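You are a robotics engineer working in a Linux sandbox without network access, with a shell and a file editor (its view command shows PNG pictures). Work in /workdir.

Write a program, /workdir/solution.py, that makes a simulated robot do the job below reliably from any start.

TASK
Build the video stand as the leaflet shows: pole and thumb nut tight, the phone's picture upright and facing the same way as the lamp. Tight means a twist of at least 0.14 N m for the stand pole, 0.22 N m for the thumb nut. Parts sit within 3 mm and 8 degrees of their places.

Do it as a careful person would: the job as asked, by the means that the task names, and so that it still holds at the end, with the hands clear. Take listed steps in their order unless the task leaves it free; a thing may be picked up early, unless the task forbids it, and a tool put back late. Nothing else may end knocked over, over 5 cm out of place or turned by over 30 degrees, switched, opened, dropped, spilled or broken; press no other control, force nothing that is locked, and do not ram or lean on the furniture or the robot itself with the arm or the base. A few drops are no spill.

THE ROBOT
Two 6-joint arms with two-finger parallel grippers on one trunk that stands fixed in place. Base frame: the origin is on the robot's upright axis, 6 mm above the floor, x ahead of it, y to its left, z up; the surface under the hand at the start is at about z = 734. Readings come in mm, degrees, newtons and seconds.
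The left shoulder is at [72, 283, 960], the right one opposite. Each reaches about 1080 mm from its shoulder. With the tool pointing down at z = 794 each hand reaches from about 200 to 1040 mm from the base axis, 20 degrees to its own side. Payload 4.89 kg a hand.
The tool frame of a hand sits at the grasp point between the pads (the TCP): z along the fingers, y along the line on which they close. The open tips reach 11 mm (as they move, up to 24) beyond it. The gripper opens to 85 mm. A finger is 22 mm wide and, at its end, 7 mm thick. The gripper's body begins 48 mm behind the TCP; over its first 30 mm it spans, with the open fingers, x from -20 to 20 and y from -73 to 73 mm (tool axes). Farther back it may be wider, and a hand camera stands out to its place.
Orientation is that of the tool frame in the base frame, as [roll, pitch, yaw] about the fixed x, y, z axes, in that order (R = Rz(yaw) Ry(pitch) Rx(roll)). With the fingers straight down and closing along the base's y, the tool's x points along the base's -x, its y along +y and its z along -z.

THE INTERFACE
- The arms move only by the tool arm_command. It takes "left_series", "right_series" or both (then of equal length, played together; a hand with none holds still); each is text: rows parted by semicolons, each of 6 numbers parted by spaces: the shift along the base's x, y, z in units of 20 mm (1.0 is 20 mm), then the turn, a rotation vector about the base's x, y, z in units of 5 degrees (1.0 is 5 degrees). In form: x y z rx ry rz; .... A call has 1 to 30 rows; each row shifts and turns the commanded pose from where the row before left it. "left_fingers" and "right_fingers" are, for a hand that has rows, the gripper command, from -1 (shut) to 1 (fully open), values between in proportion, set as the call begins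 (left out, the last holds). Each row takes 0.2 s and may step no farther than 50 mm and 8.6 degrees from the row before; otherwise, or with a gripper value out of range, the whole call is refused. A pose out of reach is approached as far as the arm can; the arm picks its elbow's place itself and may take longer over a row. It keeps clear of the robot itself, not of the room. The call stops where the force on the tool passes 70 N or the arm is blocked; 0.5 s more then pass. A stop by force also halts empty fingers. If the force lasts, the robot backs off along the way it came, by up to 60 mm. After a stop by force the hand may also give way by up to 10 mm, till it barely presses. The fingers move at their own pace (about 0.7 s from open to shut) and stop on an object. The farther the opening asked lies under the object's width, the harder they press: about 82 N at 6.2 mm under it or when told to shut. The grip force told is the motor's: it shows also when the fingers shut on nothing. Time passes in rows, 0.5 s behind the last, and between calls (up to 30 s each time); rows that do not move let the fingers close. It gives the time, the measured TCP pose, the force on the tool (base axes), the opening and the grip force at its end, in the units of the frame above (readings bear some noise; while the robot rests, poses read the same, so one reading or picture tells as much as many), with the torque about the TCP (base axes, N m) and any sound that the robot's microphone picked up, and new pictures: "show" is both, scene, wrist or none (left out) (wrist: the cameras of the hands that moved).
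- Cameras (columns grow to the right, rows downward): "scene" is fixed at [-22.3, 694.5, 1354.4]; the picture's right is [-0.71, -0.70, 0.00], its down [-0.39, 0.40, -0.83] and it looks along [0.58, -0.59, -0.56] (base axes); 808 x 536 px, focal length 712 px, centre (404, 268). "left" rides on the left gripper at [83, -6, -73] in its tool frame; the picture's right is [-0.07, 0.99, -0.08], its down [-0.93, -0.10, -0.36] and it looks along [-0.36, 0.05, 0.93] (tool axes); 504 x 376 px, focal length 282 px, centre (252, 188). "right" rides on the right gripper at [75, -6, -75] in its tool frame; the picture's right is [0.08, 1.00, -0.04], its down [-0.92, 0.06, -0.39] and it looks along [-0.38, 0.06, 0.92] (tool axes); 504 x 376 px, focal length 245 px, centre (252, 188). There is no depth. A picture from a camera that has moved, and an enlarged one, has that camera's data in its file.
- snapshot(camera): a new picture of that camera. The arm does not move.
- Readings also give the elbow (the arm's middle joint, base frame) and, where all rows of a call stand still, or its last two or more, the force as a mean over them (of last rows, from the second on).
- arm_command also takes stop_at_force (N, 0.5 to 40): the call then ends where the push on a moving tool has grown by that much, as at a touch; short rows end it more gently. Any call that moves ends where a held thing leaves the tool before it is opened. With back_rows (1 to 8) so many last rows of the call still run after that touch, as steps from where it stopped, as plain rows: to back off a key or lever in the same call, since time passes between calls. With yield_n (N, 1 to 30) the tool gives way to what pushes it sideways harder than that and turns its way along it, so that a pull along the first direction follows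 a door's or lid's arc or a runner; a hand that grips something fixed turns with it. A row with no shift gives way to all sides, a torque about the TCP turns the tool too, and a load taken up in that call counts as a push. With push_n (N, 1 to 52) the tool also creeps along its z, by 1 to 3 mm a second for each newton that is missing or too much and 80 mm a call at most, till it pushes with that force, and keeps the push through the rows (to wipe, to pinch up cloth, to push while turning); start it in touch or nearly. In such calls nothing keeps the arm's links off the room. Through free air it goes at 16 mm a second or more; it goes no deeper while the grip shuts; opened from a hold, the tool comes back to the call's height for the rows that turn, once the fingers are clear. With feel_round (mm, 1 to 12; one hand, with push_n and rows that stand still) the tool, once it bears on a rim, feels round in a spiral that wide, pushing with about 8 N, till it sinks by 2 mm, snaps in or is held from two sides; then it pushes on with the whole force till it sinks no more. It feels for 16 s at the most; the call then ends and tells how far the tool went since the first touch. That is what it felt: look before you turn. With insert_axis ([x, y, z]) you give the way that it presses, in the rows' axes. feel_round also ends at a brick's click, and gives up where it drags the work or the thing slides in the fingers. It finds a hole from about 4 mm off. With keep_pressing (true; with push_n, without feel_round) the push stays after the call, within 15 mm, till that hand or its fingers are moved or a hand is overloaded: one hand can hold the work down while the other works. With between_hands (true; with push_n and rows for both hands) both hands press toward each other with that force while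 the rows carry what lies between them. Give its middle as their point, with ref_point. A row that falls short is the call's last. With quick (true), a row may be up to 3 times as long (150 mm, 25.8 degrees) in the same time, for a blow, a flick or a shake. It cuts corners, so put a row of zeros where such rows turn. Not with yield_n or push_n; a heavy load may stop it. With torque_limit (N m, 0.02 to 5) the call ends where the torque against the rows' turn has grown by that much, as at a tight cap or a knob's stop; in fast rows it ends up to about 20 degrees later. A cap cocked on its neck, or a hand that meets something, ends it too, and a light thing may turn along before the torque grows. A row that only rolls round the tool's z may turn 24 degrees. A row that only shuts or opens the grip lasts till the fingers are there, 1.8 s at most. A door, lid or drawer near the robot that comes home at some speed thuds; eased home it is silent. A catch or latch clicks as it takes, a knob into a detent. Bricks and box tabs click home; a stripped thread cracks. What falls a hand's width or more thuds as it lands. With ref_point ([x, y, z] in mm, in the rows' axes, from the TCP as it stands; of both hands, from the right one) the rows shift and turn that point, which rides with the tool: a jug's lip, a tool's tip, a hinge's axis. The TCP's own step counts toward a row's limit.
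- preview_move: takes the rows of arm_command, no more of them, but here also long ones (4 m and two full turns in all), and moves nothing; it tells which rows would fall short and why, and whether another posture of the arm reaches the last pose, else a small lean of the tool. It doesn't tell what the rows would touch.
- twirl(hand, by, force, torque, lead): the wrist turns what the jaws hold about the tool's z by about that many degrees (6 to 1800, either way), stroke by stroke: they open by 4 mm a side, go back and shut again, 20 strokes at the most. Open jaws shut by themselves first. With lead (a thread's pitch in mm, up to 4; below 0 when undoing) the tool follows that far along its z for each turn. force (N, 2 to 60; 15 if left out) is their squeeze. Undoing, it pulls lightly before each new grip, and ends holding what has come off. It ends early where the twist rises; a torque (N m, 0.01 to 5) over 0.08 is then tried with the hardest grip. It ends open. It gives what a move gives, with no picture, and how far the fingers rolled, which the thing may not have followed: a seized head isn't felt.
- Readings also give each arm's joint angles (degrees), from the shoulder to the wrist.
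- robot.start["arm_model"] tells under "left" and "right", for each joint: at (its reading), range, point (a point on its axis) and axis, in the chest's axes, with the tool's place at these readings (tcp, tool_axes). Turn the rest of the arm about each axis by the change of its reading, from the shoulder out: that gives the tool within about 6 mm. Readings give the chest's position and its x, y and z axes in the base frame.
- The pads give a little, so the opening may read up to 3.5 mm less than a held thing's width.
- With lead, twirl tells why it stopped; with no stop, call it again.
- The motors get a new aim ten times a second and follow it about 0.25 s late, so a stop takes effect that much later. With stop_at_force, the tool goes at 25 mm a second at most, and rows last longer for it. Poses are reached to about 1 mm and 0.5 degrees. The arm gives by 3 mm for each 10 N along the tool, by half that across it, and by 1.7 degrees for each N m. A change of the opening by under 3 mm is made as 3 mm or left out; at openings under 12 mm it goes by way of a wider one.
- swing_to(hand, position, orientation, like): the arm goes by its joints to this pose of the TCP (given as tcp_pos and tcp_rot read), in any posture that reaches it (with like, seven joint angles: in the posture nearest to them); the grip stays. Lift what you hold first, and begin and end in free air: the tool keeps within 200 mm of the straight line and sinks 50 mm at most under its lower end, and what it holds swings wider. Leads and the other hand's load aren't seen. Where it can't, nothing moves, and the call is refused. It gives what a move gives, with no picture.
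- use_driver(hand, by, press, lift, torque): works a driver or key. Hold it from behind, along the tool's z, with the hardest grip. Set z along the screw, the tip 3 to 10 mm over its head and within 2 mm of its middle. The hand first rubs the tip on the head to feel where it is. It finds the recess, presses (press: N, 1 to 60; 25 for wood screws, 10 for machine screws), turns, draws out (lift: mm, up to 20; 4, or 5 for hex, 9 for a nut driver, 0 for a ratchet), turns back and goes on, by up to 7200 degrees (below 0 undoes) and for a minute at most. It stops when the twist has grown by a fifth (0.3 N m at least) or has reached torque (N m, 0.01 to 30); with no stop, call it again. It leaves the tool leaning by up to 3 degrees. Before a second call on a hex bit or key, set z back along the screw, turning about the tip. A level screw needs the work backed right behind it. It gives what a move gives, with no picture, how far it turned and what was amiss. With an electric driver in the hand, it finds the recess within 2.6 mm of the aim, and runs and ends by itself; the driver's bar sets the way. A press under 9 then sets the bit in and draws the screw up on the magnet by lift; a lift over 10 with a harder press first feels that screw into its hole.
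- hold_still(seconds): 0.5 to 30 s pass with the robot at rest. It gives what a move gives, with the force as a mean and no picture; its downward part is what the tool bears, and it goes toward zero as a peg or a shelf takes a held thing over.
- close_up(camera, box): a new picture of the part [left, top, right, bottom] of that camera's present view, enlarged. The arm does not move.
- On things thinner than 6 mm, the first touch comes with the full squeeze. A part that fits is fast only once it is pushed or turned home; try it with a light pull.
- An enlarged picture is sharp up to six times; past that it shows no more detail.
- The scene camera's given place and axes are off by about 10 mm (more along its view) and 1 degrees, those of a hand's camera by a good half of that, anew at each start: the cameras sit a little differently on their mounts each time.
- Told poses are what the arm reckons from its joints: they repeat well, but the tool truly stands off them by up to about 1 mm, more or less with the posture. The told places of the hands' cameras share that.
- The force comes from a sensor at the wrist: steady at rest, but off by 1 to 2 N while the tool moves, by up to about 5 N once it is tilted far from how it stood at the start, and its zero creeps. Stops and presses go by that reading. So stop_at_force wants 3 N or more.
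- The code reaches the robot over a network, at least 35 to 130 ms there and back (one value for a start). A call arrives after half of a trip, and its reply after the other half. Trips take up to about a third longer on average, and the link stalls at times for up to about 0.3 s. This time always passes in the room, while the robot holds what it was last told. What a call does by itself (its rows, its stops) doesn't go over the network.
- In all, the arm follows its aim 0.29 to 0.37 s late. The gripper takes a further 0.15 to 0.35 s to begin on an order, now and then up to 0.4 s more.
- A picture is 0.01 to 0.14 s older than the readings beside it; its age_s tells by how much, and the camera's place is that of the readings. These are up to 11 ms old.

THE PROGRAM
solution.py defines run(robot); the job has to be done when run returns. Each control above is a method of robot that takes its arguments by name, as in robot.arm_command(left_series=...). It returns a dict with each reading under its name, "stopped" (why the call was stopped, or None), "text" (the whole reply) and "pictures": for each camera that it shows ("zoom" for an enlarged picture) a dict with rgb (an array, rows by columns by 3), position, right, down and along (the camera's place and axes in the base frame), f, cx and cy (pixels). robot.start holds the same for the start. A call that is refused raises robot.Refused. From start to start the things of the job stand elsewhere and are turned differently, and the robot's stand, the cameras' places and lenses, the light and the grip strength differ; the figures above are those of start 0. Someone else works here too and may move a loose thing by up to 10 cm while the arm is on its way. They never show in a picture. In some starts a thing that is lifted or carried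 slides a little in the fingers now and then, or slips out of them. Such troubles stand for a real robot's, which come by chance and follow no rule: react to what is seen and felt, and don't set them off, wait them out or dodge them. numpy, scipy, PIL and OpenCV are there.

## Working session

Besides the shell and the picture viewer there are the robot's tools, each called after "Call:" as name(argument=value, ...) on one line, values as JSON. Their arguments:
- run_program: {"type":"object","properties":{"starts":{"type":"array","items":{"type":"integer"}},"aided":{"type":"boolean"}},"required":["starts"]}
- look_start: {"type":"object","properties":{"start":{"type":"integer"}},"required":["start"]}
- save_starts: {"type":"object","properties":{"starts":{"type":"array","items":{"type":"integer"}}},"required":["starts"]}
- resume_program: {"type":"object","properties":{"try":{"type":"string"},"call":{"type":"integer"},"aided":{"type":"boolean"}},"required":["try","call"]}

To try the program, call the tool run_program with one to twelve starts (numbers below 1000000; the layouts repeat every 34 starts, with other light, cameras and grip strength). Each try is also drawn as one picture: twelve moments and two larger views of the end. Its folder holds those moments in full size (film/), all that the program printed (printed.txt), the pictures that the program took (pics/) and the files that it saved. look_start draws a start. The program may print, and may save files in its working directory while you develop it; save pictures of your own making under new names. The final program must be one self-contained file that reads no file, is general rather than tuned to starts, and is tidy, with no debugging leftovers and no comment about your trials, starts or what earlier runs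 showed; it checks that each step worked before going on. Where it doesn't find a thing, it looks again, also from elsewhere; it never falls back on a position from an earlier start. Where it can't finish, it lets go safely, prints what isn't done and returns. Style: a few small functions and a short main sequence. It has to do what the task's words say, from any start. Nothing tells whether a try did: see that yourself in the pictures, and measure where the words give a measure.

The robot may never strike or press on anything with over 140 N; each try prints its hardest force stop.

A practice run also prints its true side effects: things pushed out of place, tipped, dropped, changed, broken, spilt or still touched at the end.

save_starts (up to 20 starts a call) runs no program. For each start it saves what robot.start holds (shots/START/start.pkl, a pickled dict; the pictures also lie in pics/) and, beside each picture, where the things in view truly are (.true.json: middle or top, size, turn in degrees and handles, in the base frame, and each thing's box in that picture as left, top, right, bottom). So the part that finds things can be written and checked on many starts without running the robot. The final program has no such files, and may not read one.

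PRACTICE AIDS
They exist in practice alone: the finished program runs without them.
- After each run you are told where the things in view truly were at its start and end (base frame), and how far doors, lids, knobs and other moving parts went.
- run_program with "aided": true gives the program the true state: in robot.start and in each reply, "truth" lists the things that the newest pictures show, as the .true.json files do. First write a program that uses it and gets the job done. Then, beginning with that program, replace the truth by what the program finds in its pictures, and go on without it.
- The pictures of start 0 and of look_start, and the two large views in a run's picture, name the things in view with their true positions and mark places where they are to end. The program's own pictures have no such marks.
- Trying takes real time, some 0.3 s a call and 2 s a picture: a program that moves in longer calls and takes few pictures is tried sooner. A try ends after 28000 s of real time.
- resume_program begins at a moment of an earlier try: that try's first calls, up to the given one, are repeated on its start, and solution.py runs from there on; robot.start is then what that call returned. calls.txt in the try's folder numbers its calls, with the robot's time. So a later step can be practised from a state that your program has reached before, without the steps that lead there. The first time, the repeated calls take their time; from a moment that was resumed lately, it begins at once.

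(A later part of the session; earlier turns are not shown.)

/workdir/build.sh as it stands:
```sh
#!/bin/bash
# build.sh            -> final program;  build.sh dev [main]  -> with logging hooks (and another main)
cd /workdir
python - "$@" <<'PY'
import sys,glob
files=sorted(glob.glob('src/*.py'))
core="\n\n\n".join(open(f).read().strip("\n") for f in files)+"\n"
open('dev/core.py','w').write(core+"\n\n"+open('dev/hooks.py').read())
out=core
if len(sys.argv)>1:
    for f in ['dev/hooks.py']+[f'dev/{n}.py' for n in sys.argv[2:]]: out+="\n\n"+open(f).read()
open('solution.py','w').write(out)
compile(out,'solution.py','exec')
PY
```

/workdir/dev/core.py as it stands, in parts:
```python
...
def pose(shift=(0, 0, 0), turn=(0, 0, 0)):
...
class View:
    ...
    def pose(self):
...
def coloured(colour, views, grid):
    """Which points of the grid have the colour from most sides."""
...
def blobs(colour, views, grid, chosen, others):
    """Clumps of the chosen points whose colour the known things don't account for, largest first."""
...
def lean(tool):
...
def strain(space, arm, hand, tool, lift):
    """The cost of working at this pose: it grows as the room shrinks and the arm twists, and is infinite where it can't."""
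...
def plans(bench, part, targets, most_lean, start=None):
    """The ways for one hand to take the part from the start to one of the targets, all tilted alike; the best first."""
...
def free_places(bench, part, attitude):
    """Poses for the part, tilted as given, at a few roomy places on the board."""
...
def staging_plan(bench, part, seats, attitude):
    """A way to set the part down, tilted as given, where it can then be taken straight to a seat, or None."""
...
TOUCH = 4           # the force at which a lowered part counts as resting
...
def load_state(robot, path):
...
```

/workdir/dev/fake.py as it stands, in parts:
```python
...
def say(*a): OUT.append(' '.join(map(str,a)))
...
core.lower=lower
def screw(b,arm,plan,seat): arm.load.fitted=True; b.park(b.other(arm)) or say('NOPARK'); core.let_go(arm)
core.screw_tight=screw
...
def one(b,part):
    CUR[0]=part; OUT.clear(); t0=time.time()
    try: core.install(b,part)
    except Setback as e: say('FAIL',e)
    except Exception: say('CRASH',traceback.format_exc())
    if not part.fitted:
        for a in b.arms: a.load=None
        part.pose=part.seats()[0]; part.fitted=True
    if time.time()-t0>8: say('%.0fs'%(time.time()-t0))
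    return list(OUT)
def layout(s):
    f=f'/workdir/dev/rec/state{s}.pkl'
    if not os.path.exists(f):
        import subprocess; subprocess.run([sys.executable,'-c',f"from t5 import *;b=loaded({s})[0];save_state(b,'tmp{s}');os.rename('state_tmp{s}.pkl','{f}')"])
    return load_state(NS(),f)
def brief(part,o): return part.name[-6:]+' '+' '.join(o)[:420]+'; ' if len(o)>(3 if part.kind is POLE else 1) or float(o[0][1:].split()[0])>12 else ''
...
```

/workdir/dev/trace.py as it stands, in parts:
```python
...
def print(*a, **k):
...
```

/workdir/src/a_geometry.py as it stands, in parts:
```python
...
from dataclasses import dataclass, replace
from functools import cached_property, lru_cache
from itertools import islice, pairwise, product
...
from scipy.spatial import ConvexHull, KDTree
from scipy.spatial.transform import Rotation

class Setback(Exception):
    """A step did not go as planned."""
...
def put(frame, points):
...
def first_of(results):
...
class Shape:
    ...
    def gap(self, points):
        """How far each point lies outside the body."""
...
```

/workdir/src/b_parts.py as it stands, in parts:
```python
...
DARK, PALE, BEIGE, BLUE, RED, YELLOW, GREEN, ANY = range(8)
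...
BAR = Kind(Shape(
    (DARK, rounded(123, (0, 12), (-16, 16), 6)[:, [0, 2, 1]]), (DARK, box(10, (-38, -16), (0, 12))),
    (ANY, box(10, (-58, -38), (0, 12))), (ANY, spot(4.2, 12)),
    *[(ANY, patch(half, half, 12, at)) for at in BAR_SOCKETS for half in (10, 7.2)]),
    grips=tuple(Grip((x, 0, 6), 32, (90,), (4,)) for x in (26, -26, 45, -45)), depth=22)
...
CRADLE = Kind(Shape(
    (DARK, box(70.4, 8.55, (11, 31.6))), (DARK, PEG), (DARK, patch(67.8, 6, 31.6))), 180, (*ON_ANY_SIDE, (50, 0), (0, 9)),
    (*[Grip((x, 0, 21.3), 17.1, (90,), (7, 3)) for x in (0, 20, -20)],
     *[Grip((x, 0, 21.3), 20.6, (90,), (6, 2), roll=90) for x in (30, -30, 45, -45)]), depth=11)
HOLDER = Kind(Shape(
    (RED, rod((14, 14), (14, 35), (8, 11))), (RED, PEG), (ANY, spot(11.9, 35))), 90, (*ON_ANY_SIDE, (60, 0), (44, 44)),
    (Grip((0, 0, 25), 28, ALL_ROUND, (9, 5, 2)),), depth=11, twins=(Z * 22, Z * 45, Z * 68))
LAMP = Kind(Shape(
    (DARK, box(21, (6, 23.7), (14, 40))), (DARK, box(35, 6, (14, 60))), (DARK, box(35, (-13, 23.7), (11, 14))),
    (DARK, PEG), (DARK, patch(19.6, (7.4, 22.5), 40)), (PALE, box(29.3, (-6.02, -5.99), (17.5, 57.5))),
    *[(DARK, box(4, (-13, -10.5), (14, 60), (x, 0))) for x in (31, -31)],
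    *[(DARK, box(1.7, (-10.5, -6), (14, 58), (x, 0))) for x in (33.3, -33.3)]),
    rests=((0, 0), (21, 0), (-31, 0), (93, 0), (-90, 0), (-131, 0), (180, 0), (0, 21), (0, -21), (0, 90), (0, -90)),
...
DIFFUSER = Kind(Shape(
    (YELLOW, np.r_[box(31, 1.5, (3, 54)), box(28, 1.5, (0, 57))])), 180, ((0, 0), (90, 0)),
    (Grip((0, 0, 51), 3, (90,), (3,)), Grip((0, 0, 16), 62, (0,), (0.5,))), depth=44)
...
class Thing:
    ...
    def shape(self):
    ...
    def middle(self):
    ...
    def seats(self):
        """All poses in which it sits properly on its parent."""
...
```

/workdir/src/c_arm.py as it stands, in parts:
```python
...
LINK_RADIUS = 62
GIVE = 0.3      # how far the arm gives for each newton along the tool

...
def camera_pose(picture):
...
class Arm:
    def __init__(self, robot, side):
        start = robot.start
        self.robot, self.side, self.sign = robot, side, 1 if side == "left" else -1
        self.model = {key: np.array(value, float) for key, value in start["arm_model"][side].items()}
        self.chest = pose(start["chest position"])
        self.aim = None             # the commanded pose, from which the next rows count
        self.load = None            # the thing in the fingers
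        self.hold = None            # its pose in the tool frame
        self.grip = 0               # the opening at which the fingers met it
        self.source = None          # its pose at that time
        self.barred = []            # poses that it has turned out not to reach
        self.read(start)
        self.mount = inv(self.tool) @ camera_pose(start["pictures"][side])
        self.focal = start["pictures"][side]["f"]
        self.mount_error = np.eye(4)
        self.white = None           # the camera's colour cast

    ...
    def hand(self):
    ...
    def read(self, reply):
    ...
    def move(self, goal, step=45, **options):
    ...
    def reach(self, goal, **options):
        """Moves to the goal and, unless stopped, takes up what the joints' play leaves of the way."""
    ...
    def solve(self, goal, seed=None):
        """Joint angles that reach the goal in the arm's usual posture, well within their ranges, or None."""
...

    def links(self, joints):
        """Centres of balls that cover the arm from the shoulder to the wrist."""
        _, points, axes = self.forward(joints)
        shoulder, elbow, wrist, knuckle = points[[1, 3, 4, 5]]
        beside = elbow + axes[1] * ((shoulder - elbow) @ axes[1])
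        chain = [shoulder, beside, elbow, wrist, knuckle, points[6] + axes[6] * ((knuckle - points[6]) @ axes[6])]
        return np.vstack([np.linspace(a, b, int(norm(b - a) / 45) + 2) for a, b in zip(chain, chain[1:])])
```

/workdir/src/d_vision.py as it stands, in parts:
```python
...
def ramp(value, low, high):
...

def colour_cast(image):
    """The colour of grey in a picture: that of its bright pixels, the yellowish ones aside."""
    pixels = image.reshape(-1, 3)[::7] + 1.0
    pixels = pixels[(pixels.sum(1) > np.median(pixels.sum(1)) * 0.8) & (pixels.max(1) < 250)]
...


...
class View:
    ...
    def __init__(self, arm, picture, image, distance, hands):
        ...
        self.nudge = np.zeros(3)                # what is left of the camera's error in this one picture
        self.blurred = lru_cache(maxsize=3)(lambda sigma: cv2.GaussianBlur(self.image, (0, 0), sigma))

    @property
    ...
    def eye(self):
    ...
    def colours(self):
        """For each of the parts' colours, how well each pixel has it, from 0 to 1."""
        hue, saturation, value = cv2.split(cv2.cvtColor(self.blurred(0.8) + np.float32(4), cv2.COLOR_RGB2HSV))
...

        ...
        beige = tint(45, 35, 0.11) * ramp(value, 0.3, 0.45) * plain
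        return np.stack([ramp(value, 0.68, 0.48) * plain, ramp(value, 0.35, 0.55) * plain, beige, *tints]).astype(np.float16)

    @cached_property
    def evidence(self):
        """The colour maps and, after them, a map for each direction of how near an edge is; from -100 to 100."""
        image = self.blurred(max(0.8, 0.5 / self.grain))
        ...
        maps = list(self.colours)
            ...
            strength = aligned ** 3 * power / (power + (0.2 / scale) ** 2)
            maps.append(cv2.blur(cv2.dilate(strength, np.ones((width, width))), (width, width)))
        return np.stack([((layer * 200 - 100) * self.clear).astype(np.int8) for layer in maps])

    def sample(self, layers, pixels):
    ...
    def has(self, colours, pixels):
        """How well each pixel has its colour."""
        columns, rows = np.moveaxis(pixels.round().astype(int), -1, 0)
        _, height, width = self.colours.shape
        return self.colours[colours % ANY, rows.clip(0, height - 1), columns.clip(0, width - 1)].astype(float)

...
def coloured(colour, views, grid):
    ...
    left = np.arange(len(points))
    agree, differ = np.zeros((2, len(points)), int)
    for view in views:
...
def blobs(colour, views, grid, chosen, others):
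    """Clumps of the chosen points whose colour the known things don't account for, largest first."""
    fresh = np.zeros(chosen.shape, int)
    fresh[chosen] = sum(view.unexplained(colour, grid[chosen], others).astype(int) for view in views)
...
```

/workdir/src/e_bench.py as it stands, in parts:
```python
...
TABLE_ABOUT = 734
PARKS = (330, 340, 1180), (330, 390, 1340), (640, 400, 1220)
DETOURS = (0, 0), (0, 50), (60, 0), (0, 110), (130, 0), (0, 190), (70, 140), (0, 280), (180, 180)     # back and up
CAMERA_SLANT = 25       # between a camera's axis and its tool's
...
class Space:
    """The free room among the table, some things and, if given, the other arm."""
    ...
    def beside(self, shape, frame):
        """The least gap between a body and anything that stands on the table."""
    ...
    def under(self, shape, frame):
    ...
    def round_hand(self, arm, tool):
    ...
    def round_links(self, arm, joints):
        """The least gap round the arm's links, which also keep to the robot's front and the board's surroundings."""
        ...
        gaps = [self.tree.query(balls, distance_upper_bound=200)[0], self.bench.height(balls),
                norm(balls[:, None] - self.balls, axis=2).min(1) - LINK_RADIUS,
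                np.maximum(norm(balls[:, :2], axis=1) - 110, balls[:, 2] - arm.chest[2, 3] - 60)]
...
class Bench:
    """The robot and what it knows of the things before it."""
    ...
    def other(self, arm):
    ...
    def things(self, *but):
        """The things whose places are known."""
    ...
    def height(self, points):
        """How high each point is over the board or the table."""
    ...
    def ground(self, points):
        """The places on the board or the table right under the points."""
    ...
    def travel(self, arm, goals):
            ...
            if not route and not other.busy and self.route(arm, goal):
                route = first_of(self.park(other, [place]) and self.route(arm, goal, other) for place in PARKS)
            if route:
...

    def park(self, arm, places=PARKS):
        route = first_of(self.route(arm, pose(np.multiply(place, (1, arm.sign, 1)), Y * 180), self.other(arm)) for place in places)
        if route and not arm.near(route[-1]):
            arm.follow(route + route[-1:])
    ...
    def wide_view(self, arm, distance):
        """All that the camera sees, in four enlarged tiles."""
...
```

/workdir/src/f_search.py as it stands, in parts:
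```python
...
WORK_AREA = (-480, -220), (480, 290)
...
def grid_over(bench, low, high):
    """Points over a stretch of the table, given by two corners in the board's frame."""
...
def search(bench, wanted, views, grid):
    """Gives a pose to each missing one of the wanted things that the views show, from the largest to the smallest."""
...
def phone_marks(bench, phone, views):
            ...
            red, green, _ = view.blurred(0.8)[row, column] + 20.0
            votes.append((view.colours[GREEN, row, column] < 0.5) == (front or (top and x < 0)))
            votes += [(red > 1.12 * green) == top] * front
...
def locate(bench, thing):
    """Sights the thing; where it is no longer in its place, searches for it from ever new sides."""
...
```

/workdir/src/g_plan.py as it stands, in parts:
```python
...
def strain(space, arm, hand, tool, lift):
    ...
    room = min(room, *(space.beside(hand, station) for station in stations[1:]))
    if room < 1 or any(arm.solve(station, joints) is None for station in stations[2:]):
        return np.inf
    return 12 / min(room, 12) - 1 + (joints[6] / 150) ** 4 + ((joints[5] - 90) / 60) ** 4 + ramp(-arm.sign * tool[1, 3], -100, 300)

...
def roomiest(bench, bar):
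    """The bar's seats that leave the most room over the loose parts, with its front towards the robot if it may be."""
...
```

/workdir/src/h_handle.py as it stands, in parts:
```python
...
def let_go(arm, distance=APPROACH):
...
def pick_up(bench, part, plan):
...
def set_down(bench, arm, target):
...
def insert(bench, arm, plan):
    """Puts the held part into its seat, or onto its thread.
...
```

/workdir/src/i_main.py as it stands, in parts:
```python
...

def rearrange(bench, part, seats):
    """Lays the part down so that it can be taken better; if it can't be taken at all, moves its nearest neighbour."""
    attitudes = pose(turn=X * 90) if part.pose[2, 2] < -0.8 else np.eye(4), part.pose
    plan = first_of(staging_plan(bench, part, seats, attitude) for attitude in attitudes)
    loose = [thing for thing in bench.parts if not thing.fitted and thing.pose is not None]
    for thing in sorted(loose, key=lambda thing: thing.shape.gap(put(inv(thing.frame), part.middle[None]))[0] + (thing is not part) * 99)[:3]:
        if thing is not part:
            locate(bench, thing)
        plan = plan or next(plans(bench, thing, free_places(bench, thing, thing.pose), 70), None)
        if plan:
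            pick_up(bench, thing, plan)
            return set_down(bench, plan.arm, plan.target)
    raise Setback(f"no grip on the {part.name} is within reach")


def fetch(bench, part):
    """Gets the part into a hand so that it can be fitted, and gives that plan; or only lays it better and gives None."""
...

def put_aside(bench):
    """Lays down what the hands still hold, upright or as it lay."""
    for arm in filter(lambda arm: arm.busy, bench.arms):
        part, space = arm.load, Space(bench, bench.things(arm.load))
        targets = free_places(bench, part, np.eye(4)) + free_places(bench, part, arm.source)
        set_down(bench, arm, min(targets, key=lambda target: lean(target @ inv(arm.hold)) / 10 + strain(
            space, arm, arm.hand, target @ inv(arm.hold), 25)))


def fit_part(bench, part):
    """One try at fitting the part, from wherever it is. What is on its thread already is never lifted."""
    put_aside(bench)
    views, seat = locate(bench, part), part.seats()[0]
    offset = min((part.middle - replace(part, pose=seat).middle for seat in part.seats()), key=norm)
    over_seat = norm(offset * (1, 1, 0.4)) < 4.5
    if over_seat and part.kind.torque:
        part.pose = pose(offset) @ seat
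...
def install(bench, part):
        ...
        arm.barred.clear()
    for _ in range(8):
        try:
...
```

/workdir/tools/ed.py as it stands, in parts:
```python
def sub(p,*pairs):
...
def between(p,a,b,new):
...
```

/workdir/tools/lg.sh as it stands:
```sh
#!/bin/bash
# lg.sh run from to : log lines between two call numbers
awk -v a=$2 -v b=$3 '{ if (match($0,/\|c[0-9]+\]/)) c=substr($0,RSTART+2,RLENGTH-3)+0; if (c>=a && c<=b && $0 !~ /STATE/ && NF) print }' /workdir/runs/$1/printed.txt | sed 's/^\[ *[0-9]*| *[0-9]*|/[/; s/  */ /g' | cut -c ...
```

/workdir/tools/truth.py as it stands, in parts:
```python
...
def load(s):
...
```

```bash
cd /workdir && cat runs/023_start4/pics/908_zoom.json; ls runs/023_start4/pics | grep -E "^8[4-8].*png" | tr '\n' ' '; cat > dev/t8.py <<'E'
from off import *
R='/workdir/runs/023_start4/'
b=load_state(NS(),R+'state_demo_phone.pkl')
def pic(n):
    j=json.load(open(f'{R}pics/{n}_zoom.json')); j['rgb']=cv2.imread(f'{R}pics/{n}_zoom.png')[...,::-1]; return j
def wide(n):
    ps=[pic(n+i) for i in range(4)]
    arm=min(b.arms,key=lambda a:abs(a.focal*2-ps[0]['f']))
    it=iter(ps); b.picture=lambda *a:next(it)
    for a in b.arms: a.opening=85; a.tool=pose((330,340*a.sign,1180),Y*180)
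    arm.tool=camera_pose(ps[0])@inv(arm.mount)
    return b.wide_view(arm,1.5*arm.focal)
views=[wide(n) for n in (908,914,921,928,934,941)]
print([(v.arm.side,v.focal,v.eye) for v in views],[a.focal for a in b.arms])
ph=b.parts[-1]; ph.pose=None
g=grid_over(b,*WORK_AREA); ch=coloured(GREEN,views,g)
for bl in blobs(GREEN,views,g,ch,b.things())[:5]: print(len(bl),bl.mean(0),np.ptp(bl,axis=0))
search(b,[ph],views,g); print(ph.pose)
cv2.imwrite('/workdir/view/a.png',np.vstack([np.hstack([cv2.resize(v.image[...,::-1],None,fx=.6,fy=.6) for v in views[i:i+3]]) for i in (0,3)]))
E
cd dev && ../build.sh dev trace && python t8.py
```

```text
{"position": [295.1, 366.6, 1105.5], "right": [0.2134, 0.9724, -0.0944], "down": [0.8869, -0.1523, 0.4362], "along": [0.4098, -0.1768, -0.8949], "f": 542.3, "cx": 504.0, "cy": 376.0, "age_s": 0.041}843_zoom.png 844_zoom.png 852_zoom.png 853_zoom.png 856_zoom.png 859_zoom.png 864_zoom.png 877_zoom.png 878_zoom.png 884_zoom.png 885_zoom.png [('left', 542.3, array([ 300.2,  364.6, 1114.2])), ('left', 542.3, array([ 563.6,  446.4, 1114.1])), ('left', 542.3, array([ 425.9,  121.9, 1114.4])), ('right', 487.6, array([ 433.8, -198. , 1077.9])), ('right', 487.6, array([ 678.5, -194.9, 1077.8])), ('right', 487.6, array([ 474.4,   43.6, 1077.6]))] [271.1, 243.8]
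224 [437.1  80.5 821. ] [74.6 76.1 12. ]
5 [484.6 126.6 784.9] [2.9 0.7 9. ]
3 [397.1  38.2 818.2] [2.9 0.7 3. ]
2 [485.2 126.7 773.8] [0. 0. 3.]
1 [438.7  75.7 814.2] [0. 0. 0.]
None
```

View /workdir/view/a.png

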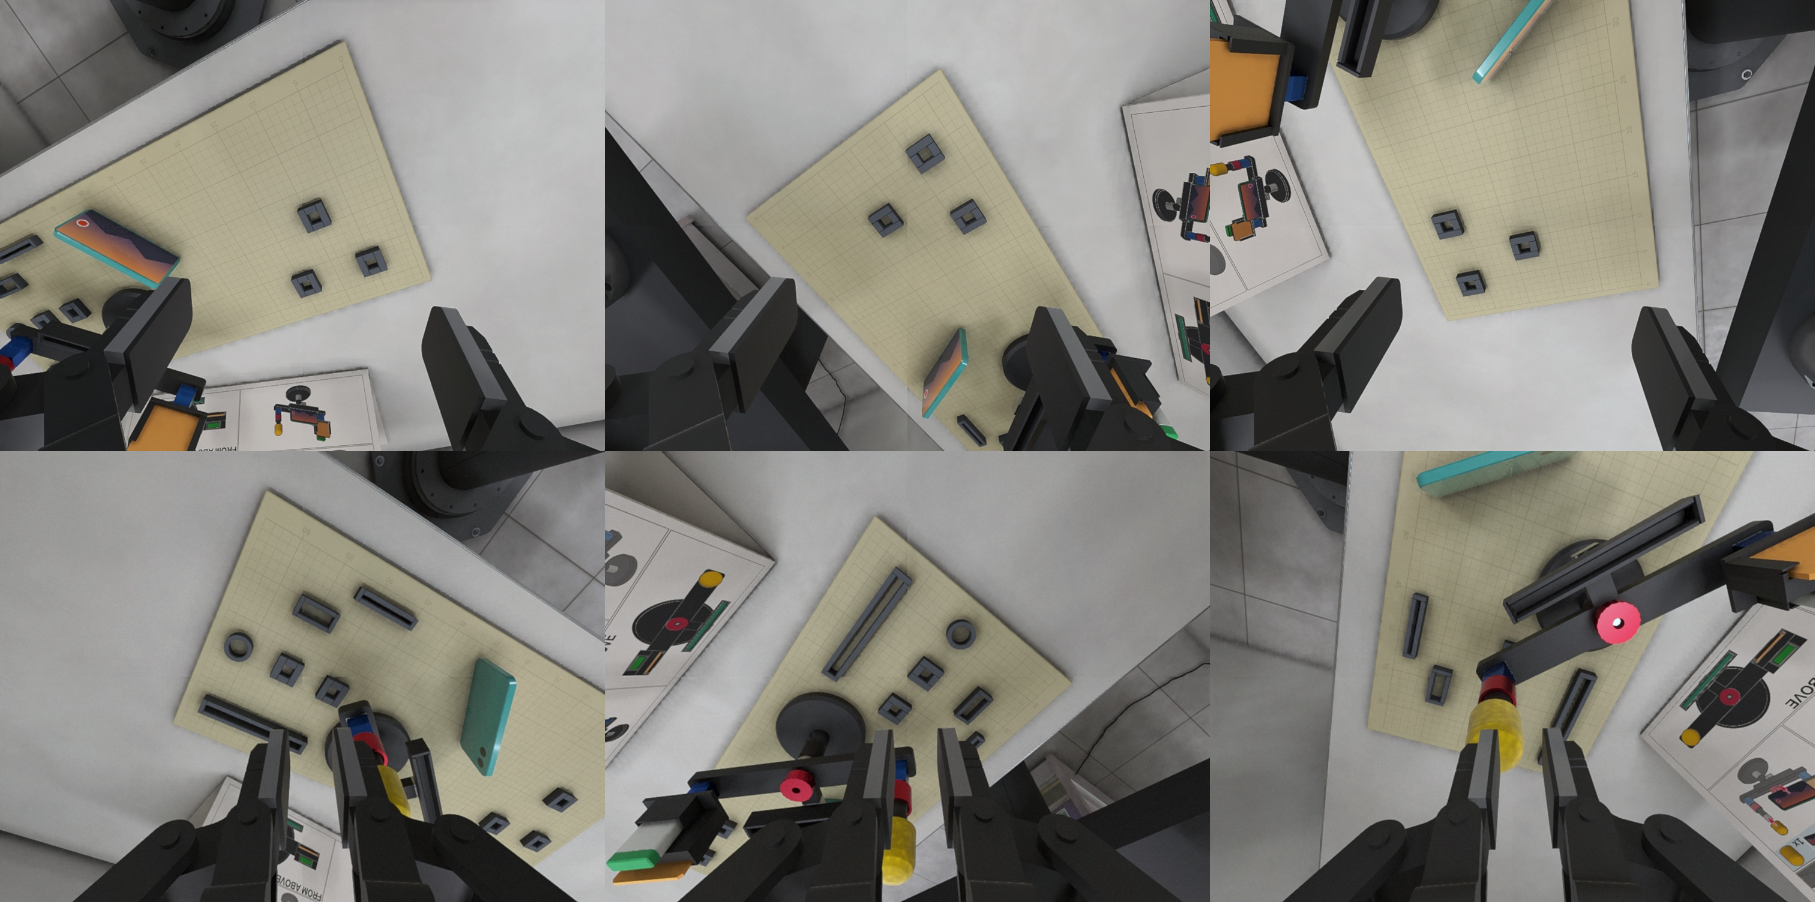

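```bash
cd /workdir && tools/lg.sh 023_start0 69 150 170 | grep -v "fit "; echo; grep -B4 "found no way" runs/023_start4/printed.txt | sed 's/^\[ *[0-9]*| *[0-9]*|/[/; s/  */ /g' | grep -v -E "fit |STATE" | cut -c1-200
```

```text
[c69] sight stand foot 2 views [-1.4 -1.6 0.4 0. 0. ]
[c69] ===== stand pole
[c75] sight stand pole 2 views [-1.3 -1.2 -0. 0. 0. ]
[c76] grasp stand pole right cost 8.8 w 25.4 lean 45/45 err [-1.3 -1.2 -0. 0. 0. ]
Trying again: the right hand found no way to its goal.
[c84] sight stand foot 2 views [-1.3 -1.5 0.4 0. 0. ]
[c90] sight stand pole 2 views [-1.4 -1.1 0.1 0. 0. ]
[c91] grasp stand pole right cost 8.9 w 25.4 lean 60/30 err [-1.4 -1.1 0.1 0. 0. ]
Trying again: the right hand found no way to its goal.
[c99] sight stand foot 2 views [-1.2 -1.6 0.5 0. 0. ]
[c105] sight stand pole 2 views [-1.3 -1. -0.1 0. 0. ]
[c106] grasp stand pole right cost 9.4 w 25.4 lean 45/45 err [-1.3 -1. -0.1 0. 0. ]
Trying again: the right hand found no way to its goal.
[c114] sight stand foot 2 views [-1.1 -1.7 0.5 0. 0. ]
[c120] sight stand pole 2 views [-1.2 -1.2 -0.1 0. 0. ]
[c121] grasp stand pole right cost 10.9 w 25.4 lean 30/60 err [-1.2 -1.2 -0.1 0. 0. ]
[c127] held d [0.2 0. 0.2] F [2.2, 0.5, 3.2] M [0.15, 0.24, -0.08] open 25.2 81.4
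[c128] set_down stand pole [589.3 16.1 745.9] tilt 0
[c139] lowered 0.4 d [ 0.8 -0.6 0.4] F [1.4, -0.2, 3.8] M [0.39, 0.05, -0.16] open 25.2 81.6
[c148] sight stand pole 2 views [-1.1 -1.4 -0.5 0. 0. ]
[c148] grasp stand pole left cost 0.2 w 25.4 lean 0/0 err [-1.1 -1.4 -0.5 0. 0. ]

[c640] ===== amber diffuser
[c646] sight amber diffuser 2 views [ 0.9 0.3 0.2 0.3 -0.5]
[c647] grasp amber diffuser left cost 4.4 w 2.9 lean 6/0 err [ 0.9 0.3 0.2 0.3 -0.5]
Trying again: the left hand found no way to its goal.
[c660] sight amber diffuser 2 views [ 0.8 0.2 0.2 0.2 -0.5]
[c660] grasp amber diffuser right cost 4.4 w 2.9 lean 6/0 err [ 0.8 0.2 0.2 0.2 -0.5]
Trying again: the right hand found no way to its goal.
[c673] sight amber diffuser 2 views [ 0.7 0. 0.1 0.3 -0.5]
[c673] grasp amber diffuser right cost 4.6 w 2.9 lean 6/0 err [ 0.7 0. 0.1 0.3 -0.5]
Trying again: the right hand found no way to its goal.
[c686] sight amber diffuser 2 views [ 0.8 -0. 0. 0.3 -0.5]
[c687] grasp amber diffuser left cost 5.1 w 2.9 lean 6/0 err [ 0.8 -0. 0. 0.3 -0.5]
Trying again: the left hand found no way to its goal.
[c700] sight amber diffuser 2 views [ 0.5 0. 0. 0.3 -0.5]
[c701] grasp amber diffuser left cost 8.7 w 2.9 lean 16/15 err [ 0.5 0. 0. 0.3 -0.5]
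Trying again: the left hand found no way to its goal.
--
Stopped: the demo phone could not be fitted. Not fitted: demo phone
 
[c1949] VERDICT BAD ['demo phone?'] | yaw 0 turns [-124.0, -108.0, 70.0] were [[-124.0, -108.0, 70.0]]
EVENTS c647 the left hand found no way to its goal. c660 the right hand found no way to its goal. c673 the right hand found no way to its goal. c687 the left hand found no way to its goal. c701 the le
```

```bash
cd /workdir && tools/lg.sh 023_start9 90 345 210 | grep -v "fit " | head -30; ls runs/023_start9 | grep -v -E "^(ov|fit|state)_"
```

```text
[c90] sight stand foot 2 views [ 0.5 0.4 -0.1 0. 0. ]
[c90] ===== stand pole
[c96] sight stand pole 2 views [ 0.5 0.1 -1.4 0. 0. ]
[c96] grasp stand pole left cost 16.2 w 25.0 lean 33/60 err [ 0.5 0.1 -1.4 0. 0. ]
[c105] held d [-0.9 -0.5 2.4] F [-2.2, 1.2, 5.7] M [-0.08, -0.12, -0.08] open 25.0 30.1
[c106] set_down stand pole [627. 221. 754.6] tilt 0
[c107] < arm_command [] stopped in row 5 (left hand): the held thing left the tool; the commanded pose is now the measured one
Trying again: the stand pole slipped out of the fingers.
[c113] sight stand foot 2 views [0.4 0.4 0.1 0. 0. ]
[c119] sight stand pole 2 views LOST
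[c119] sweep [ 30 130 -70]
[c164] sight stand pole 2 views [ 0.2 -0. -1.3 0. 0. ]
[c165] grasp stand pole left cost 5.0 w 25.0 lean 21/21 err [ 0.2 -0. -1.3 0. 0. ]
[c172] held d [-0.1 0.2 -0.5] F [0.2, -1.1, 0.3] M [0.15, 0.06, 0.01] open 25.0 30.1
[c173] set_down stand pole [650.2 256.7 767.2] tilt 90
[c184] lowered 0.4 d [ 0.2 -0.5 0.3] F [0.0, -0.9, 0.5] M [0.13, -0.01, 0.01] open 25.0 30.1
[c192] sight stand pole 2 views [ 0.1 0.5 -0.5 0. 0.2]
[c193] grasp stand pole left cost 8.4 w 25.0 lean 30/60 err [ 0.1 0.5 -0.5 0. 0.2]
[c201] held d [-0.8 -0.6 -0.2] F [-0.6, -0.2, -1.1] M [0.03, -0.18, -0.06] open 25.0 30.2
[c202] set_down stand pole [640. 100. 754.6] tilt 0
[c213] lowered 1.7 d [0.1 0. 1.7] F [-1.3, 1.7, -1.6] M [-0.03, -0.13, -0.13] open 25.0 29.7
[c221] sight stand pole 2 views [-0.1 0.5 -1.2 0. 0.2]
[c222] grasp stand pole left cost 0.3 w 25.0 lean 0/0 err [-0.1 0.5 -1.2 0. 0.2]
[c231] held d [-0.5 -0.2 0.6] F [-0.3, 0.1, 0.3] M [-0.03, -0.05, 0.0] open 25.0 29.6
Trying again: the stand pole and its place don't look as they should.
[c238] set_down stand pole [627. 221. 754.6] tilt 0
[c249] lowered 12.4 d [ 1.2 0.6 12.4] F [-0.6, -0.5, -0.6] M [0.07, -0.01, -0.01] open 24.3 29.5
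[c258] sight stand foot 2 views LOST
[c258] sweep [ 30 130 -70]
[c303] sight stand foot 2 views [ 0.3 0.5 -0. 0. 0. ]
calls.txt
film
film.png
pics
printed.txt
solution.py
```

```bash
cd /workdir && python - <<'E'
import sys; sys.path.insert(0,'tools')
from ed import *
# memory
sub('src/d_vision.py',('''        self.blurred = lru_cache(maxsize=3)(lambda sigma: cv2.GaussianBlur(self.image, (0, 0), sigma))
''','''        self.blurred = lru_cache(maxsize=2)(partial(cv2.GaussianBlur, self.image, (0, 0)))
'''),
('how well each pixel has it, from 0 to 1."""','how well each pixel has it, from -100 to 100."""'),
('''        return np.stack([ramp(value, 0.68, 0.48) * plain, ramp(value, 0.35, 0.55) * plain, beige, *tints]).astype(np.float16)
''','''        return np.stack([*map(graded, (ramp(value, 0.68, 0.48) * plain, ramp(value, 0.35, 0.55) * plain, beige, *tints))])
'''),
('''            maps.append(cv2.blur(cv2.dilate(strength, np.ones((width, width))), (width, width)))
        return np.stack([((layer * 200 - 100) * self.clear).astype(np.int8) for layer in maps])
''','''            maps.append(graded(cv2.blur(cv2.dilate(strength, np.ones((width, width))), (width, width))))
        return np.stack(maps) * self.clear
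'''),
(' of how near an edge is; from -100 to 100."""',' of how near an edge is; 0 where a hand is."""'),
('columns.clip(0, width - 1)].astype(float)','columns.clip(0, width - 1)] / 200 + 0.5'),
('"""How well each pixel has its colour."""','"""How well each pixel has its colour, from 0 to 1."""'),
('''def colour_cast(image):''','''def graded(shares):
    return (shares * 200 - 100).astype(np.int8)


def colour_cast(image):'''),
('agree, differ = np.zeros((2, len(points)), int)','agree, differ = np.zeros((2, len(points)), np.int8)'),
('fresh = np.zeros(chosen.shape, int)','fresh = np.zeros(chosen.shape, np.int8)'))
sub('src/a_geometry.py',('cached_property, lru_cache','cached_property, lru_cache, partial'))
between('src/i_main.py','def rearrange(','def fetch(','''def rearrange(bench, part, seats):
    """Lays the part down so that it can be taken better; if it can't be taken at all, moves a near neighbour."""
    attitudes = pose(turn=X * 90) if part.pose[2, 2] < -0.8 else np.eye(4), part.pose
    plan = first_of(staging_plan(bench, part, seats, attitude) for attitude in attitudes)
    gaps = {thing: thing.shape.gap(put(inv(thing.frame) @ part.frame, part.shape.cloud)).min()
            for thing in bench.things(bench.board, bench.leaflet, part) if not thing.fitted}
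    for thing in [part] + sorted((thing for thing in gaps if gaps[thing] < 70), key=gaps.get):
        if thing is not part:
            locate(bench, thing)
        if plan := plan or next(plans(bench, thing, free_places(bench, thing, thing.pose), 70), None):
            pick_up(bench, thing, plan)
            return set_down(bench, plan.arm, plan.target)
    raise Setback(f"no grip on the {part.name} is within reach")


''')
between('src/i_main.py','def put_aside(','def fit_part(','''def put_aside(bench):
    """Lays down what the hands still hold, upright or as it lay; at worst right under where it is."""
    for arm in filter(lambda arm: arm.busy, bench.arms):
        part, space = arm.load, Space(bench, bench.things(arm.load))
        tools = [place @ inv(arm.hold) for attitude in (np.eye(4), arm.source) for place in free_places(bench, part, attitude)]
        for tool in sorted(tools, key=lambda tool: lean(tool) / 10 + strain(space, arm, arm.hand, tool, 25))[:4]:
            with suppress(Setback):
                set_down(bench, arm, tool @ arm.hold)
            if not arm.busy:
                break
        else:
            arm.move(pose(-Z * bench.height(arm.tool[:3, 3])) @ arm.aim, step=5, stop_at_force=TOUCH)
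            let_go(arm)


''')
sub('src/i_main.py',('for _ in range(8):','for _ in range(12):'))
sub('dev/fake.py',("def screw(b,arm,plan,seat): arm.load.fitted=True; b.park(b.other(arm)) or say('NOPARK'); core.let_go(arm)","def screw(b,part,plan): b.park(b.other(plan.arm)) or say('NOPARK'); core.let_go(plan.arm); return True"))
E
./build.sh dev trace; cat dev/par.sh; ls dev/rec | tr '\n' ' '; cat dev/t5.py | head -30
```

```text
#!/bin/bash
# par.sh script args... : splits the args over two processes
cd /workdir/dev; export OMP_NUM_THREADS=1 OPENBLAS_NUM_THREADS=1; s=$1; shift; a=(); b=(); i=0
for x in "$@"; do if (( i++ % 2 )); then b+=($x); else a+=($x); fi; done
python $s "${a[@]}" > /tmp/a.txt 2>&1 & python $s "${b[@]}" > /tmp/b.txt 2>&1; wait; cat /tmp/a.txt /tmp/b.txt
rec0.pkl rec1.pkl rec10.pkl rec16.pkl rec2.pkl rec21.pkl rec24.pkl rec3.pkl rec33.pkl rec4.pkl rec8.pkl rec9.pkl state0.pkl state1.pkl state10.pkl state16.pkl state2.pkl state21.pkl state24.pkl state3.pkl state33.pkl state4.pkl state8.pkl state9.pkl from off import *
def loaded(s):
    b,views,truth=calibrated(s)
    for t,p in zip([b.leaflet]+b.parts,pickle.load(open(f'/workdir/dev/rec/rec{s}.pkl','rb'))[1]): t.pose=p
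    return b,views,truth
def say(part,p): return '%s%.1f %.0f/%.0f'%(p.arm.side[0],p.cost,lean(part.pose@inv(p.hold)),lean(p.target@inv(p.hold)))
def dry(b):
    def pick(bench,part,plan): print(say(part,plan),end=' '); plan.arm.load=part
    def down(bench,arm,target): print('DOWN',arm.load.name[-6:],end=' '); arm.load.pose=target; arm.load=None
    def over(bench,part,a,c): print('RELAY',say(part,a),say(replace(part,pose=a.target),c),end=' ')
    core.pick_up,core.set_down,core.hand_over,core.locate=pick,down,over,lambda *a:None
    for part in b.parts[1:]:
        if part.pose is None: continue
        t0=time.time(); print(part.name[-6:],end=' '); p=None
        try:
            for i in range(4):
                p=fetch(b,part)
                if p: break
        except Setback as e: print('FAIL',end=' ')
        for a in b.arms: a.load=None
        if part.kind is BAR: print('turn %.0f'%turn_between(b.board.pose,p.target)[2],end=' ')
        print('%.0fs'%(time.time()-t0) if time.time()-t0>3 else '',end='; ')
        part.pose=p.target if p else part.seats()[0]; part.fitted=True
    print(flush=True)
if __name__=='__main__':
  for s in [int(a) for a in sys.argv[1:]]:
    b,views,truth=loaded(s); print(s,end=': '); dry(b)
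```

```bash
cd /workdir && sed -i 's/view.colours\[GREEN, row, column\] < 0.5/view.colours[GREEN, row, column] < 0/' src/f_search.py && ./build.sh dev trace && time dev/par.sh fake.py 0 1 2 3 4 8 9 10 16 21 24 33
```

```text
0: o lamp RELAY r19.3 3/45 l1.2 45/0; ophone l12.0 51/45 CRASH Traceback (most recent call last):
  File "/workdir/dev/core.py", line 1539, in install
    fit_part(bench, part)
    ~~~~~~~~^^^^^^^^^^^^^
  File "/workdir/dev/core.py", line 1518, in fit_part
    elif plan := fetch(bench, part):
                 ~~~~~^^^^^^^^^^^^^
  File "/workdir/dev/core.py", line 1482, in fetch
    pick_up(bench, part, plan)
    ~~~~~~~^^^^^^^^^^^^^^^^^^^
  File "/workdir/dev/c; | faults 0
2:  riser l1.5 0/0 DOWN l7.8 45/45; o lamp l1.5 19/19 DOWN RELAY l0.2 4/67 r1.4 68/0; | faults 0
4:  riser l1.9 0/0 DOWN l8.3 45/45; Traceback (most recent call last):
  File "/workdir/dev/fake.py", line 69, in <module>
    if part.pose is not None: print(brief(part,one(b,part)),end='')
                                    ~~~~~^^^^^^^^^^^^^^^^^^
  File "/workdir/dev/fake.py", line 64, in brief
    def brief(part,o): return part.name[-6:]+' '+' '.join(o)[:420]+'; ' if len(o)>(3 if part.kind is POLE else 1) or float(o[0][1:].split()[0])>12 else ''
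                                                                                                                     ~~~~~^^^^^^^^^^^^^^^^^^^^^
ValueError: could not convert string to float: 'RASH'
1: ffuser r3.1 3/0 DOWN l2.7 0/0; | faults 0
3: o lamp RELAY l1.9 18/38 CRASH Traceback (most recent call last):
  File "/workdir/dev/core.py", line 1539, in install
    fit_part(bench, part)
    ~~~~~~~~^^^^^^^^^^^^^
  File "/workdir/dev/core.py", line 1518, in fit_part
    elif plan := fetch(bench, part):
                 ~~~~~^^^^^^^^^^^^^
  File "/workdir/dev/core.py", line 1485, in fetch
    hand_over(bench, part, *relay)
    ~~~~~~~~~^^^^^^^^^^^^^^^^^^^^^
  File "/; | faults 0
8: d pole l0.1 0/0 DOWN l9.9 33/60 DOWN l0.5 0/0 NOPARK 9s; mb nut l4.2 14/15 DOWN l1.9 0/0 11s; | faults 0
10: | faults 0
21: cradle RELAY r11.7 38/45 l4.1 45/0; | faults 0
33: | faults 0
real	2m36.229s
user	3m36.086s
sys	0m0.498s
```

```bash
cd /workdir && sed -i "s/say('CRASH',traceback.format_exc())/say('CRASH',traceback.format_exc()[-330:]); say('x')/" dev/fake.py && dev/par.sh fake.py 3 4
```

```text
3: d pole l9.0 43/60 DOWN l0.4 0/0 12s; o lamp RELAY l1.9 18/38 CRASH 
  File "/workdir/dev/fake.py", line 51, in one
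    try: core.install(b,part)
         ~~~~~~~~~~~~^^^^^^^^
  File "/workdir/dev/core.py", line 1540, in install
    except (Setback, bench.robot.Refused) as setback:
                     ^^^^^^^^^^^^^^^^^^^
AttributeError: 'types.SimpleNamespace' object has no attribute 'Refused'
 x; | faults 0
4: d pole l11.2 33/60 DOWN l0.2 0/0 8s;  riser l1.9 0/0 DOWN l8.3 45/45; ophone CRASH 
  File "/workdir/dev/fake.py", line 51, in one
    try: core.install(b,part)
         ~~~~~~~~~~~~^^^^^^^^
  File "/workdir/dev/core.py", line 1540, in install
    except (Setback, bench.robot.Refused) as setback:
                     ^^^^^^^^^^^^^^^^^^^
AttributeError: 'types.SimpleNamespace' object has no attribute 'Refused'
 x; | faults 0
```

```bash
cd /workdir && sed -i "s/return load_state(NS(),f)/return load_state(NS(Refused=KeyboardInterrupt),f)/" dev/fake.py && dev/par.sh fake.py 3 4 0 9 16 24
```

```text
3: d pole l9.0 43/60 DOWN l0.4 0/0 12s; o lamp RELAY l1.9 18/38 !! Trying again: the right hand found no way to its goal. DOWN RELAY r1.1 3/45 l1.1 45/0; | faults 0
0: d pole r9.1 45/45 !! Trying again: the right hand found no way to its goal. r9.2 60/30 !! Trying again: the right hand found no way to its goal. r9.6 45/45 !! Trying again: the right hand found no way to its goal. r10.7 30/60 !! Trying again: the right hand found no way to its goal. r16.6 33/60 DOWN l0.0 0/0 18s; o lamp RELAY r19.3 3/45 l1.2 45/0; ophone l12.0 51/45 !! Trying again: the left hand found no way to its goal. r12.4 51/45; | faults 12
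16: cradle RELAY l1.7 0/45 r4.1 45/0 16s; | faults 6
4:  riser l1.9 0/0 DOWN l8.3 45/45; ophone !! Trying again: no grip on the microphone is within reach. !! Trying again: no grip on the microphone is within reach. !! Trying again: no grip on the microphone is within reach. !! Trying again: no grip on the microphone is within reach. !! Trying again: no grip on the microphone is within reach. !! Trying again: no grip on the microphone is within reach. !! Trying again: no grip on the microphone is within reach. ; | faults 0
9: d pole l17.6 33/60 DOWN l0.2 0/0; | faults 0
24: d pole l7.6 45/45 DOWN l0.3 0/0 11s; mb nut l1.8 0/0 NOWATCH; holder r9.4 30/60 DOWN r1.3 0/0 18s; | faults 0
```

```bash
cd /workdir && cat > dev/t8.py <<'E'
from fake import *
for s in (0,4):
    b=layout(s); m=b.parts[9]; print(s,m.name,put(inv(b.board.frame),m.pose[:3,3]),m.pose[:3,2],'foot',put(inv(b.board.frame),b.parts[0].pose[:3,3]))
b=layout(0)
_go=Bench.go
def go(s,arm,goal):
    try: _go(s,arm,goal)
    except Setback:
        arm.barred.pop()
        sp=Space(s,s.things(arm.load),s.other(arm)); end=arm.solve(goal)
        print('goal',goal[:3,3],goal[:3,2],'end',end,'from',arm.aim[:3,3],arm.joints,'load',arm.load and arm.load.name)
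        if end is not None:
            print(' room',sp.round_hand(arm,goal),sp.round_links(arm,end))
            for back,up in DETOURS:
                o=pose(Z*up)@goal@pose(-Z*back); j=arm.solve(o,end); print('  ',back,up,j,'%.0f'%sp.round_hand(arm,o),j is not None and sp.round_links(arm,j))
        arm.barred.append(goal); raise
Bench.go=go
print(one(b,b.parts[1]))
E
cd dev; python t8.py
```

```text
0 microphone [  56.4 -143.5   20. ] [-0.3 -0.9 -0.1] foot [-10.   58.   12.4]
4 microphone [-213.1  166.4    3.8] [ 0.3 -1.  -0. ] foot [80.  58.8 12.4]
goal [274.5 142.3 785.6] [ 0.4 -0.6 -0.7] end [ 69.4  46.8   0.   81.5  97.5 124.6 -43.7] from [ 496.4  -30.8 1095.9] [ 29.2  11.4   0.   84.1  94.7  91.9 112.1] load None
 room -32.99798913846063 -38.160613599032956
   0 0 [ 69.4  46.8   0.   81.5  97.5 124.6 -43.7] -33 -38.160613599032956
   0 50 [ 69.4  42.8   0.   80.2  92.3 124.6 -43.7] -41 -47.18320089702499
   60 0 [ 72.1  47.2   0.   72.8  87.8 123.2 -40.9] -33 -80.03993547298096
   0 110 [ 69.4  38.7   0.   77.6  85.5 124.6 -43.7] -52 -56.32405239242637
   130 0 [ 74.9  49.3   0.   60.5  76.1 121.7 -38.1] -33 -103.85382274944247
   0 190 [ 69.4  34.7   0.   71.9  75.8 124.6 -43.7] -62 -68.07159584692826
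   70 140 [ 72.5  40.2   0.   62.3  70.  123.  -40.5] -54 -103.16535476816847
   0 280 [ 69.4  32.2   0.   62.4  63.9 124.6 -43.7] -75 -81.63808183850828
   180 180 [ 76.8  54.3   0.   18.9  38.5 120.6 -36.3] -62 -101.08850840175383
goal [269.9 149.4 774.5] [ 0.5 -0.7 -0.5] end [ 72.4  56.1   0.   69.4  77.7 132.  -31.3] from [ 496.4  -30.8 1195.9] [ 29.2  11.8   0.   68.9  80.   91.9 112.1] load None
 room -6.872324501887171 -69.08431957587347
   0 0 [ 72.4  56.1   0.   69.4  77.7 132.  -31.3] -7 -69.08431957587347
   0 50 [ 72.4  52.1   0.   68.7  73.1 132.  -31.3] -23 -76.01024282492016
   60 0 [ 75.3  59.2   0.   57.5  67.3 129.7 -28.7] -7 -98.72529662361848
   0 110 [ 72.4  48.    0.   66.8  67.1 132.  -31.3] -32 -85.89678755428909
   130 0 [ 78.4  65.6   0.   38.8  53.4 127.4 -26.2] -15 -58.971106275152195
   0 190 [ 72.4  43.9   0.   61.9  58.  132.  -31.3] -47 -97.90334337650145
   70 140 [ 75.8  52.5   0.   48.1  50.9 129.4 -28.3] -38 -92.17811711703396
   0 280 [ 72.4  41.4   0.   52.9  46.5 132.  -31.3] -62 -104.55751429678817
   180 180 None -69 False
goal [274.5 142.3 785.6] [ 0.4 -0.6 -0.7] end [ 69.4  46.8   0.   81.5  97.6 124.6 136.3] from [ 496.4  -30.8 1295.9] [ 29.2  16.6   0.   47.3  63.2  91.9 112.1] load None
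 room -32.997989138283835 -38.20713016564825
   0 0 [ 69.4  46.8   0.   81.5  97.6 124.6 136.3] -33 -38.20713016564825
   0 50 [ 69.4  42.8   0.   80.2  92.3 124.6 136.3] -41 -47.22321145154875
   60 0 [ 72.1  47.2   0.   72.8  87.8 123.2 139.1] -33 -80.07698196173604
   0 110 [ 69.4  38.7   0.   77.6  85.5 124.6 136.3] -52 -56.36745446391109
   130 0 [ 75.   49.3   0.   60.5  76.1 121.7 141.9] -33 -103.88311656252088
   0 190 [ 69.4  34.7   0.   71.9  75.8 124.6 136.3] -62 -68.106004749981
   70 140 [ 72.5  40.2   0.   62.3  70.  123.  139.5] -54 -103.21765164474054
   0 280 [ 69.4  32.2   0.   62.4  63.9 124.6 136.3] -75 -81.68012254297467
   180 180 [ 76.8  54.3   0.   18.9  38.5 120.6 143.7] -62 -101.11276997111923
goal [280.5 133.  794.1] [ 0.3 -0.4 -0.9] end [ 65.2  38.9   0.   92.1 114.  115.  126. ] from [ 496.4  -30.8 1395.9] [ 29.2  27.9   0.   16.6  43.8  91.9 112.1] load None
 room -8.11360754735449 6.074077946156933
   0 0 [ 65.2  38.9   0.   92.1 114.  115.  126. ] -8 6.074077946156933
   0 50 [ 65.2  34.8   0.   90.3 108.  115.  126.1] -17 -2.504061196905468
   60 0 [ 67.3  37.    0.   85.8 104.8 114.4 128.3] -34 -27.132878424295725
   0 110 [ 65.2  30.6   0.   87.2 100.6 115.  126.1] -33 -12.067642608023348
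   130 0 [ 69.7  36.2   0.   77.   94.1 113.6 130.8] -62 -65.2293734844435
   0 190 [ 65.2  26.5   0.   81.   90.3 115.  126.1] -34 -23.048271411124645
   70 140 [ 67.7  29.4   0.   74.6  85.8 114.3 128.7] -61 -56.00274114739952
   0 280 [ 65.2  24.    0.   71.1  78.  115.  126.1] -43 -33.879224900158874
   180 180 [ 71.3  35.1   0.   45.2  60.6 113.1 132.4] -92 -110.99387060575108
['r9.1 45/45', '!! Trying again: the right hand found no way to its goal.', 'r9.2 60/30', '!! Trying again: the right hand found no way to its goal.', 'r9.6 45/45', '!! Trying again: the right hand found no way to its goal.', 'r10.7 30/60', '!! Trying again: the right hand found no way to its goal.', 'r16.6 33/60', 'DOWN', 'l0.0 0/0', '56s']
```

```bash
cd /workdir && for s in 0 1 2 4 8 9; do cp runs/023_start$s/state_stand_pole.pkl dev/rec/state$s.pkl; done; for s in 3 16; do cp runs/020_start$s/state_stand_pole.pkl dev/rec/state$s.pkl; done
python - <<'E'
import sys; sys.path.insert(0,'tools')
from ed import *
sub('src/e_bench.py',('PARKS = (330, 340, 1180), (330, 390, 1340), (640, 400, 1220)\n',''),
('for place in PARKS)','for place in other.parks)'),
('''    def park(self, arm, places=PARKS):
        route = first_of(self.route(arm, pose(np.multiply(place, (1, arm.sign, 1)), Y * 180), self.other(arm)) for place in places)
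''','''    def park(self, arm, places=None):
        route = first_of(self.route(arm, place, self.other(arm)) for place in places or arm.parks)
'''))
sub('src/c_arm.py',('GIVE = 0.3 ','PARKS = (330, 340, 1180), (330, 390, 1340), (640, 400, 1220)\nGIVE = 0.3 '),
('''        self.read(start)
''','''        self.read(start)
        self.parks = [pose(np.multiply(place, (1, self.sign, 1)), Y * 180) for place in PARKS]
        self.parked_links = [self.links(joints) for joints in map(self.solve, self.parks) if joints is not None]
'''),
('''    def links(self, joints):''','''    def can_yield(self, other, tool, joints):
        """Whether this arm can be parked clear of the other one in that pose."""
        return any(min(other.hand.gap(put(inv(tool), balls)).min(), cdist(other.links(joints), balls).min() - LINK_RADIUS)
                   > LINK_RADIUS + 18 for balls in self.parked_links)

    def links(self, joints):'''))
sub('src/a_geometry.py',('from scipy.spatial.transform','from scipy.spatial.distance import cdist\nfrom scipy.spatial.transform'))
sub('src/e_bench.py',('norm(balls[:, None] - self.balls, axis=2).min(1)','cdist(balls, self.balls).min(1)'))
sub('src/g_plan.py',('''    if room < 1 or any(arm.solve(station, joints) is None for station in stations[2:]):
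        return np.inf
''','''    for station in stations[2:]:
        there = arm.solve(station, joints) if room > 1 else None
        if there is None or not space.bench.other(arm).can_yield(arm, station, there):
            return np.inf
'''))
E
./build.sh dev trace
cat > dev/mc.py <<'E'
"""Monte Carlo: a part lies at random at its turn."""
from fake import *
def scatter(b,part,rng):
    while True:
        tilt=[t for t in part.kind.rests if part.kind is LAMP or t[0]%90==0 and t[1]%90==0 and not (t==(0,0) and part.kind in (CRADLE,HOLDER,DIFFUSER))]
        tilt=tilt[rng.integers(len(tilt))]
        att=pose(turn=Z*rng.uniform(0,360))@pose(turn=(*tilt,0)); c=put(att,part.shape.corners*part.size)
        at=np.array([rng.uniform(-380,380),rng.uniform(-170,190),0]); place=b.ground(put(b.board.frame,at))
        part.pose=pose(place-np.r_[c[:,:2].mean(0),c[:,2].min()])@att
        sp=Space(b,b.things(part))
        if sp.beside(part.shape,part.frame)>1 and sp.under(part.shape,part.frame)>-.5 and all(t.shape.gap(put(inv(t.frame),part.middle[None]))[0]>0 for t in b.things(part)): return tilt,at[:2].round()
for seed in map(int,sys.argv[1:]):
    rng=np.random.default_rng(seed); s=[0,1,2,3,4,8,9,10,16,21,24,33][rng.integers(12)]; b=layout(s); i=1+seed%13
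    for p in b.parts[1:i]:
        p.pose=roomiest(b,p)[0] if p.kind is BAR else p.seats()[0]; p.fitted=True
    for a in b.arms: a.aim=a.tool=a.parks[0]; a.joints=a.solve(a.tool)
    part=b.parts[i]; tilt,at=scatter(b,part,rng); d=norm((part.middle-b.parts[0].middle)[:2]); o=one(b,part)
    t=' '.join(o).replace('!! Trying again: ','!').replace(' hand found no way to its goal.',' noway').replace('no grip on the '+part.name+' is within reach.','nogrip')
    if '!' in t or t.count('DOWN')>2 or 'CRASH' in t: print(seed,s,part.name,tilt,at,'foot %.0f'%d,'FAIL' if 'FAIL' in t else '',t[:150],flush=True)
E
time dev/par.sh fake.py 3 4 0 9 16 24; time timeout 400 dev/par.sh mc.py $(seq 0 77)
```

```text
3: d pole l9.0 43/60 DOWN l0.4 0/0 20s; o lamp RELAY l1.9 18/38 !! Trying again: the right hand found no way to its goal. DOWN RELAY r1.1 3/45 l1.1 45/0 15s; | faults 0
0: holder l1.5 0/0 8s; o lamp RELAY r19.3 3/45 l1.2 45/0; ophone r12.4 51/45; | faults 4
16: cradle RELAY l1.7 0/45 r4.1 45/0 11s; | faults 6
4: d pole l11.2 33/60 DOWN l0.2 0/0 11s;  riser l1.9 0/0 DOWN l8.3 45/45 12s; ophone !! Trying again: no grip on the microphone is within reach. !! Trying again: no grip on the microphone is within reach. !! Trying again: no grip on the microphone is within reach. !! Trying again: no grip on the microphone is within reach. !! Trying again: no grip on the microphone is within reach. !! Trying again: no grip on the microphone is within reach. !! Trying again: no grip on the microphone is within reach. ; screen r1.4 0/0 9s; | faults 0
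9: d pole l17.6 33/60 DOWN l0.2 0/0 16s; | faults 0
24: mb nut l1.8 0/0 NOWATCH 9s; holder r9.4 30/60 DOWN r1.3 0/0 8s; | faults 0
Still running in the background as job /tmp/bash_jobs.1000/f90896e8b4ca (pid 5721).
real	3m42.713s
user	3m33.313s
sys	0m0.890s
```

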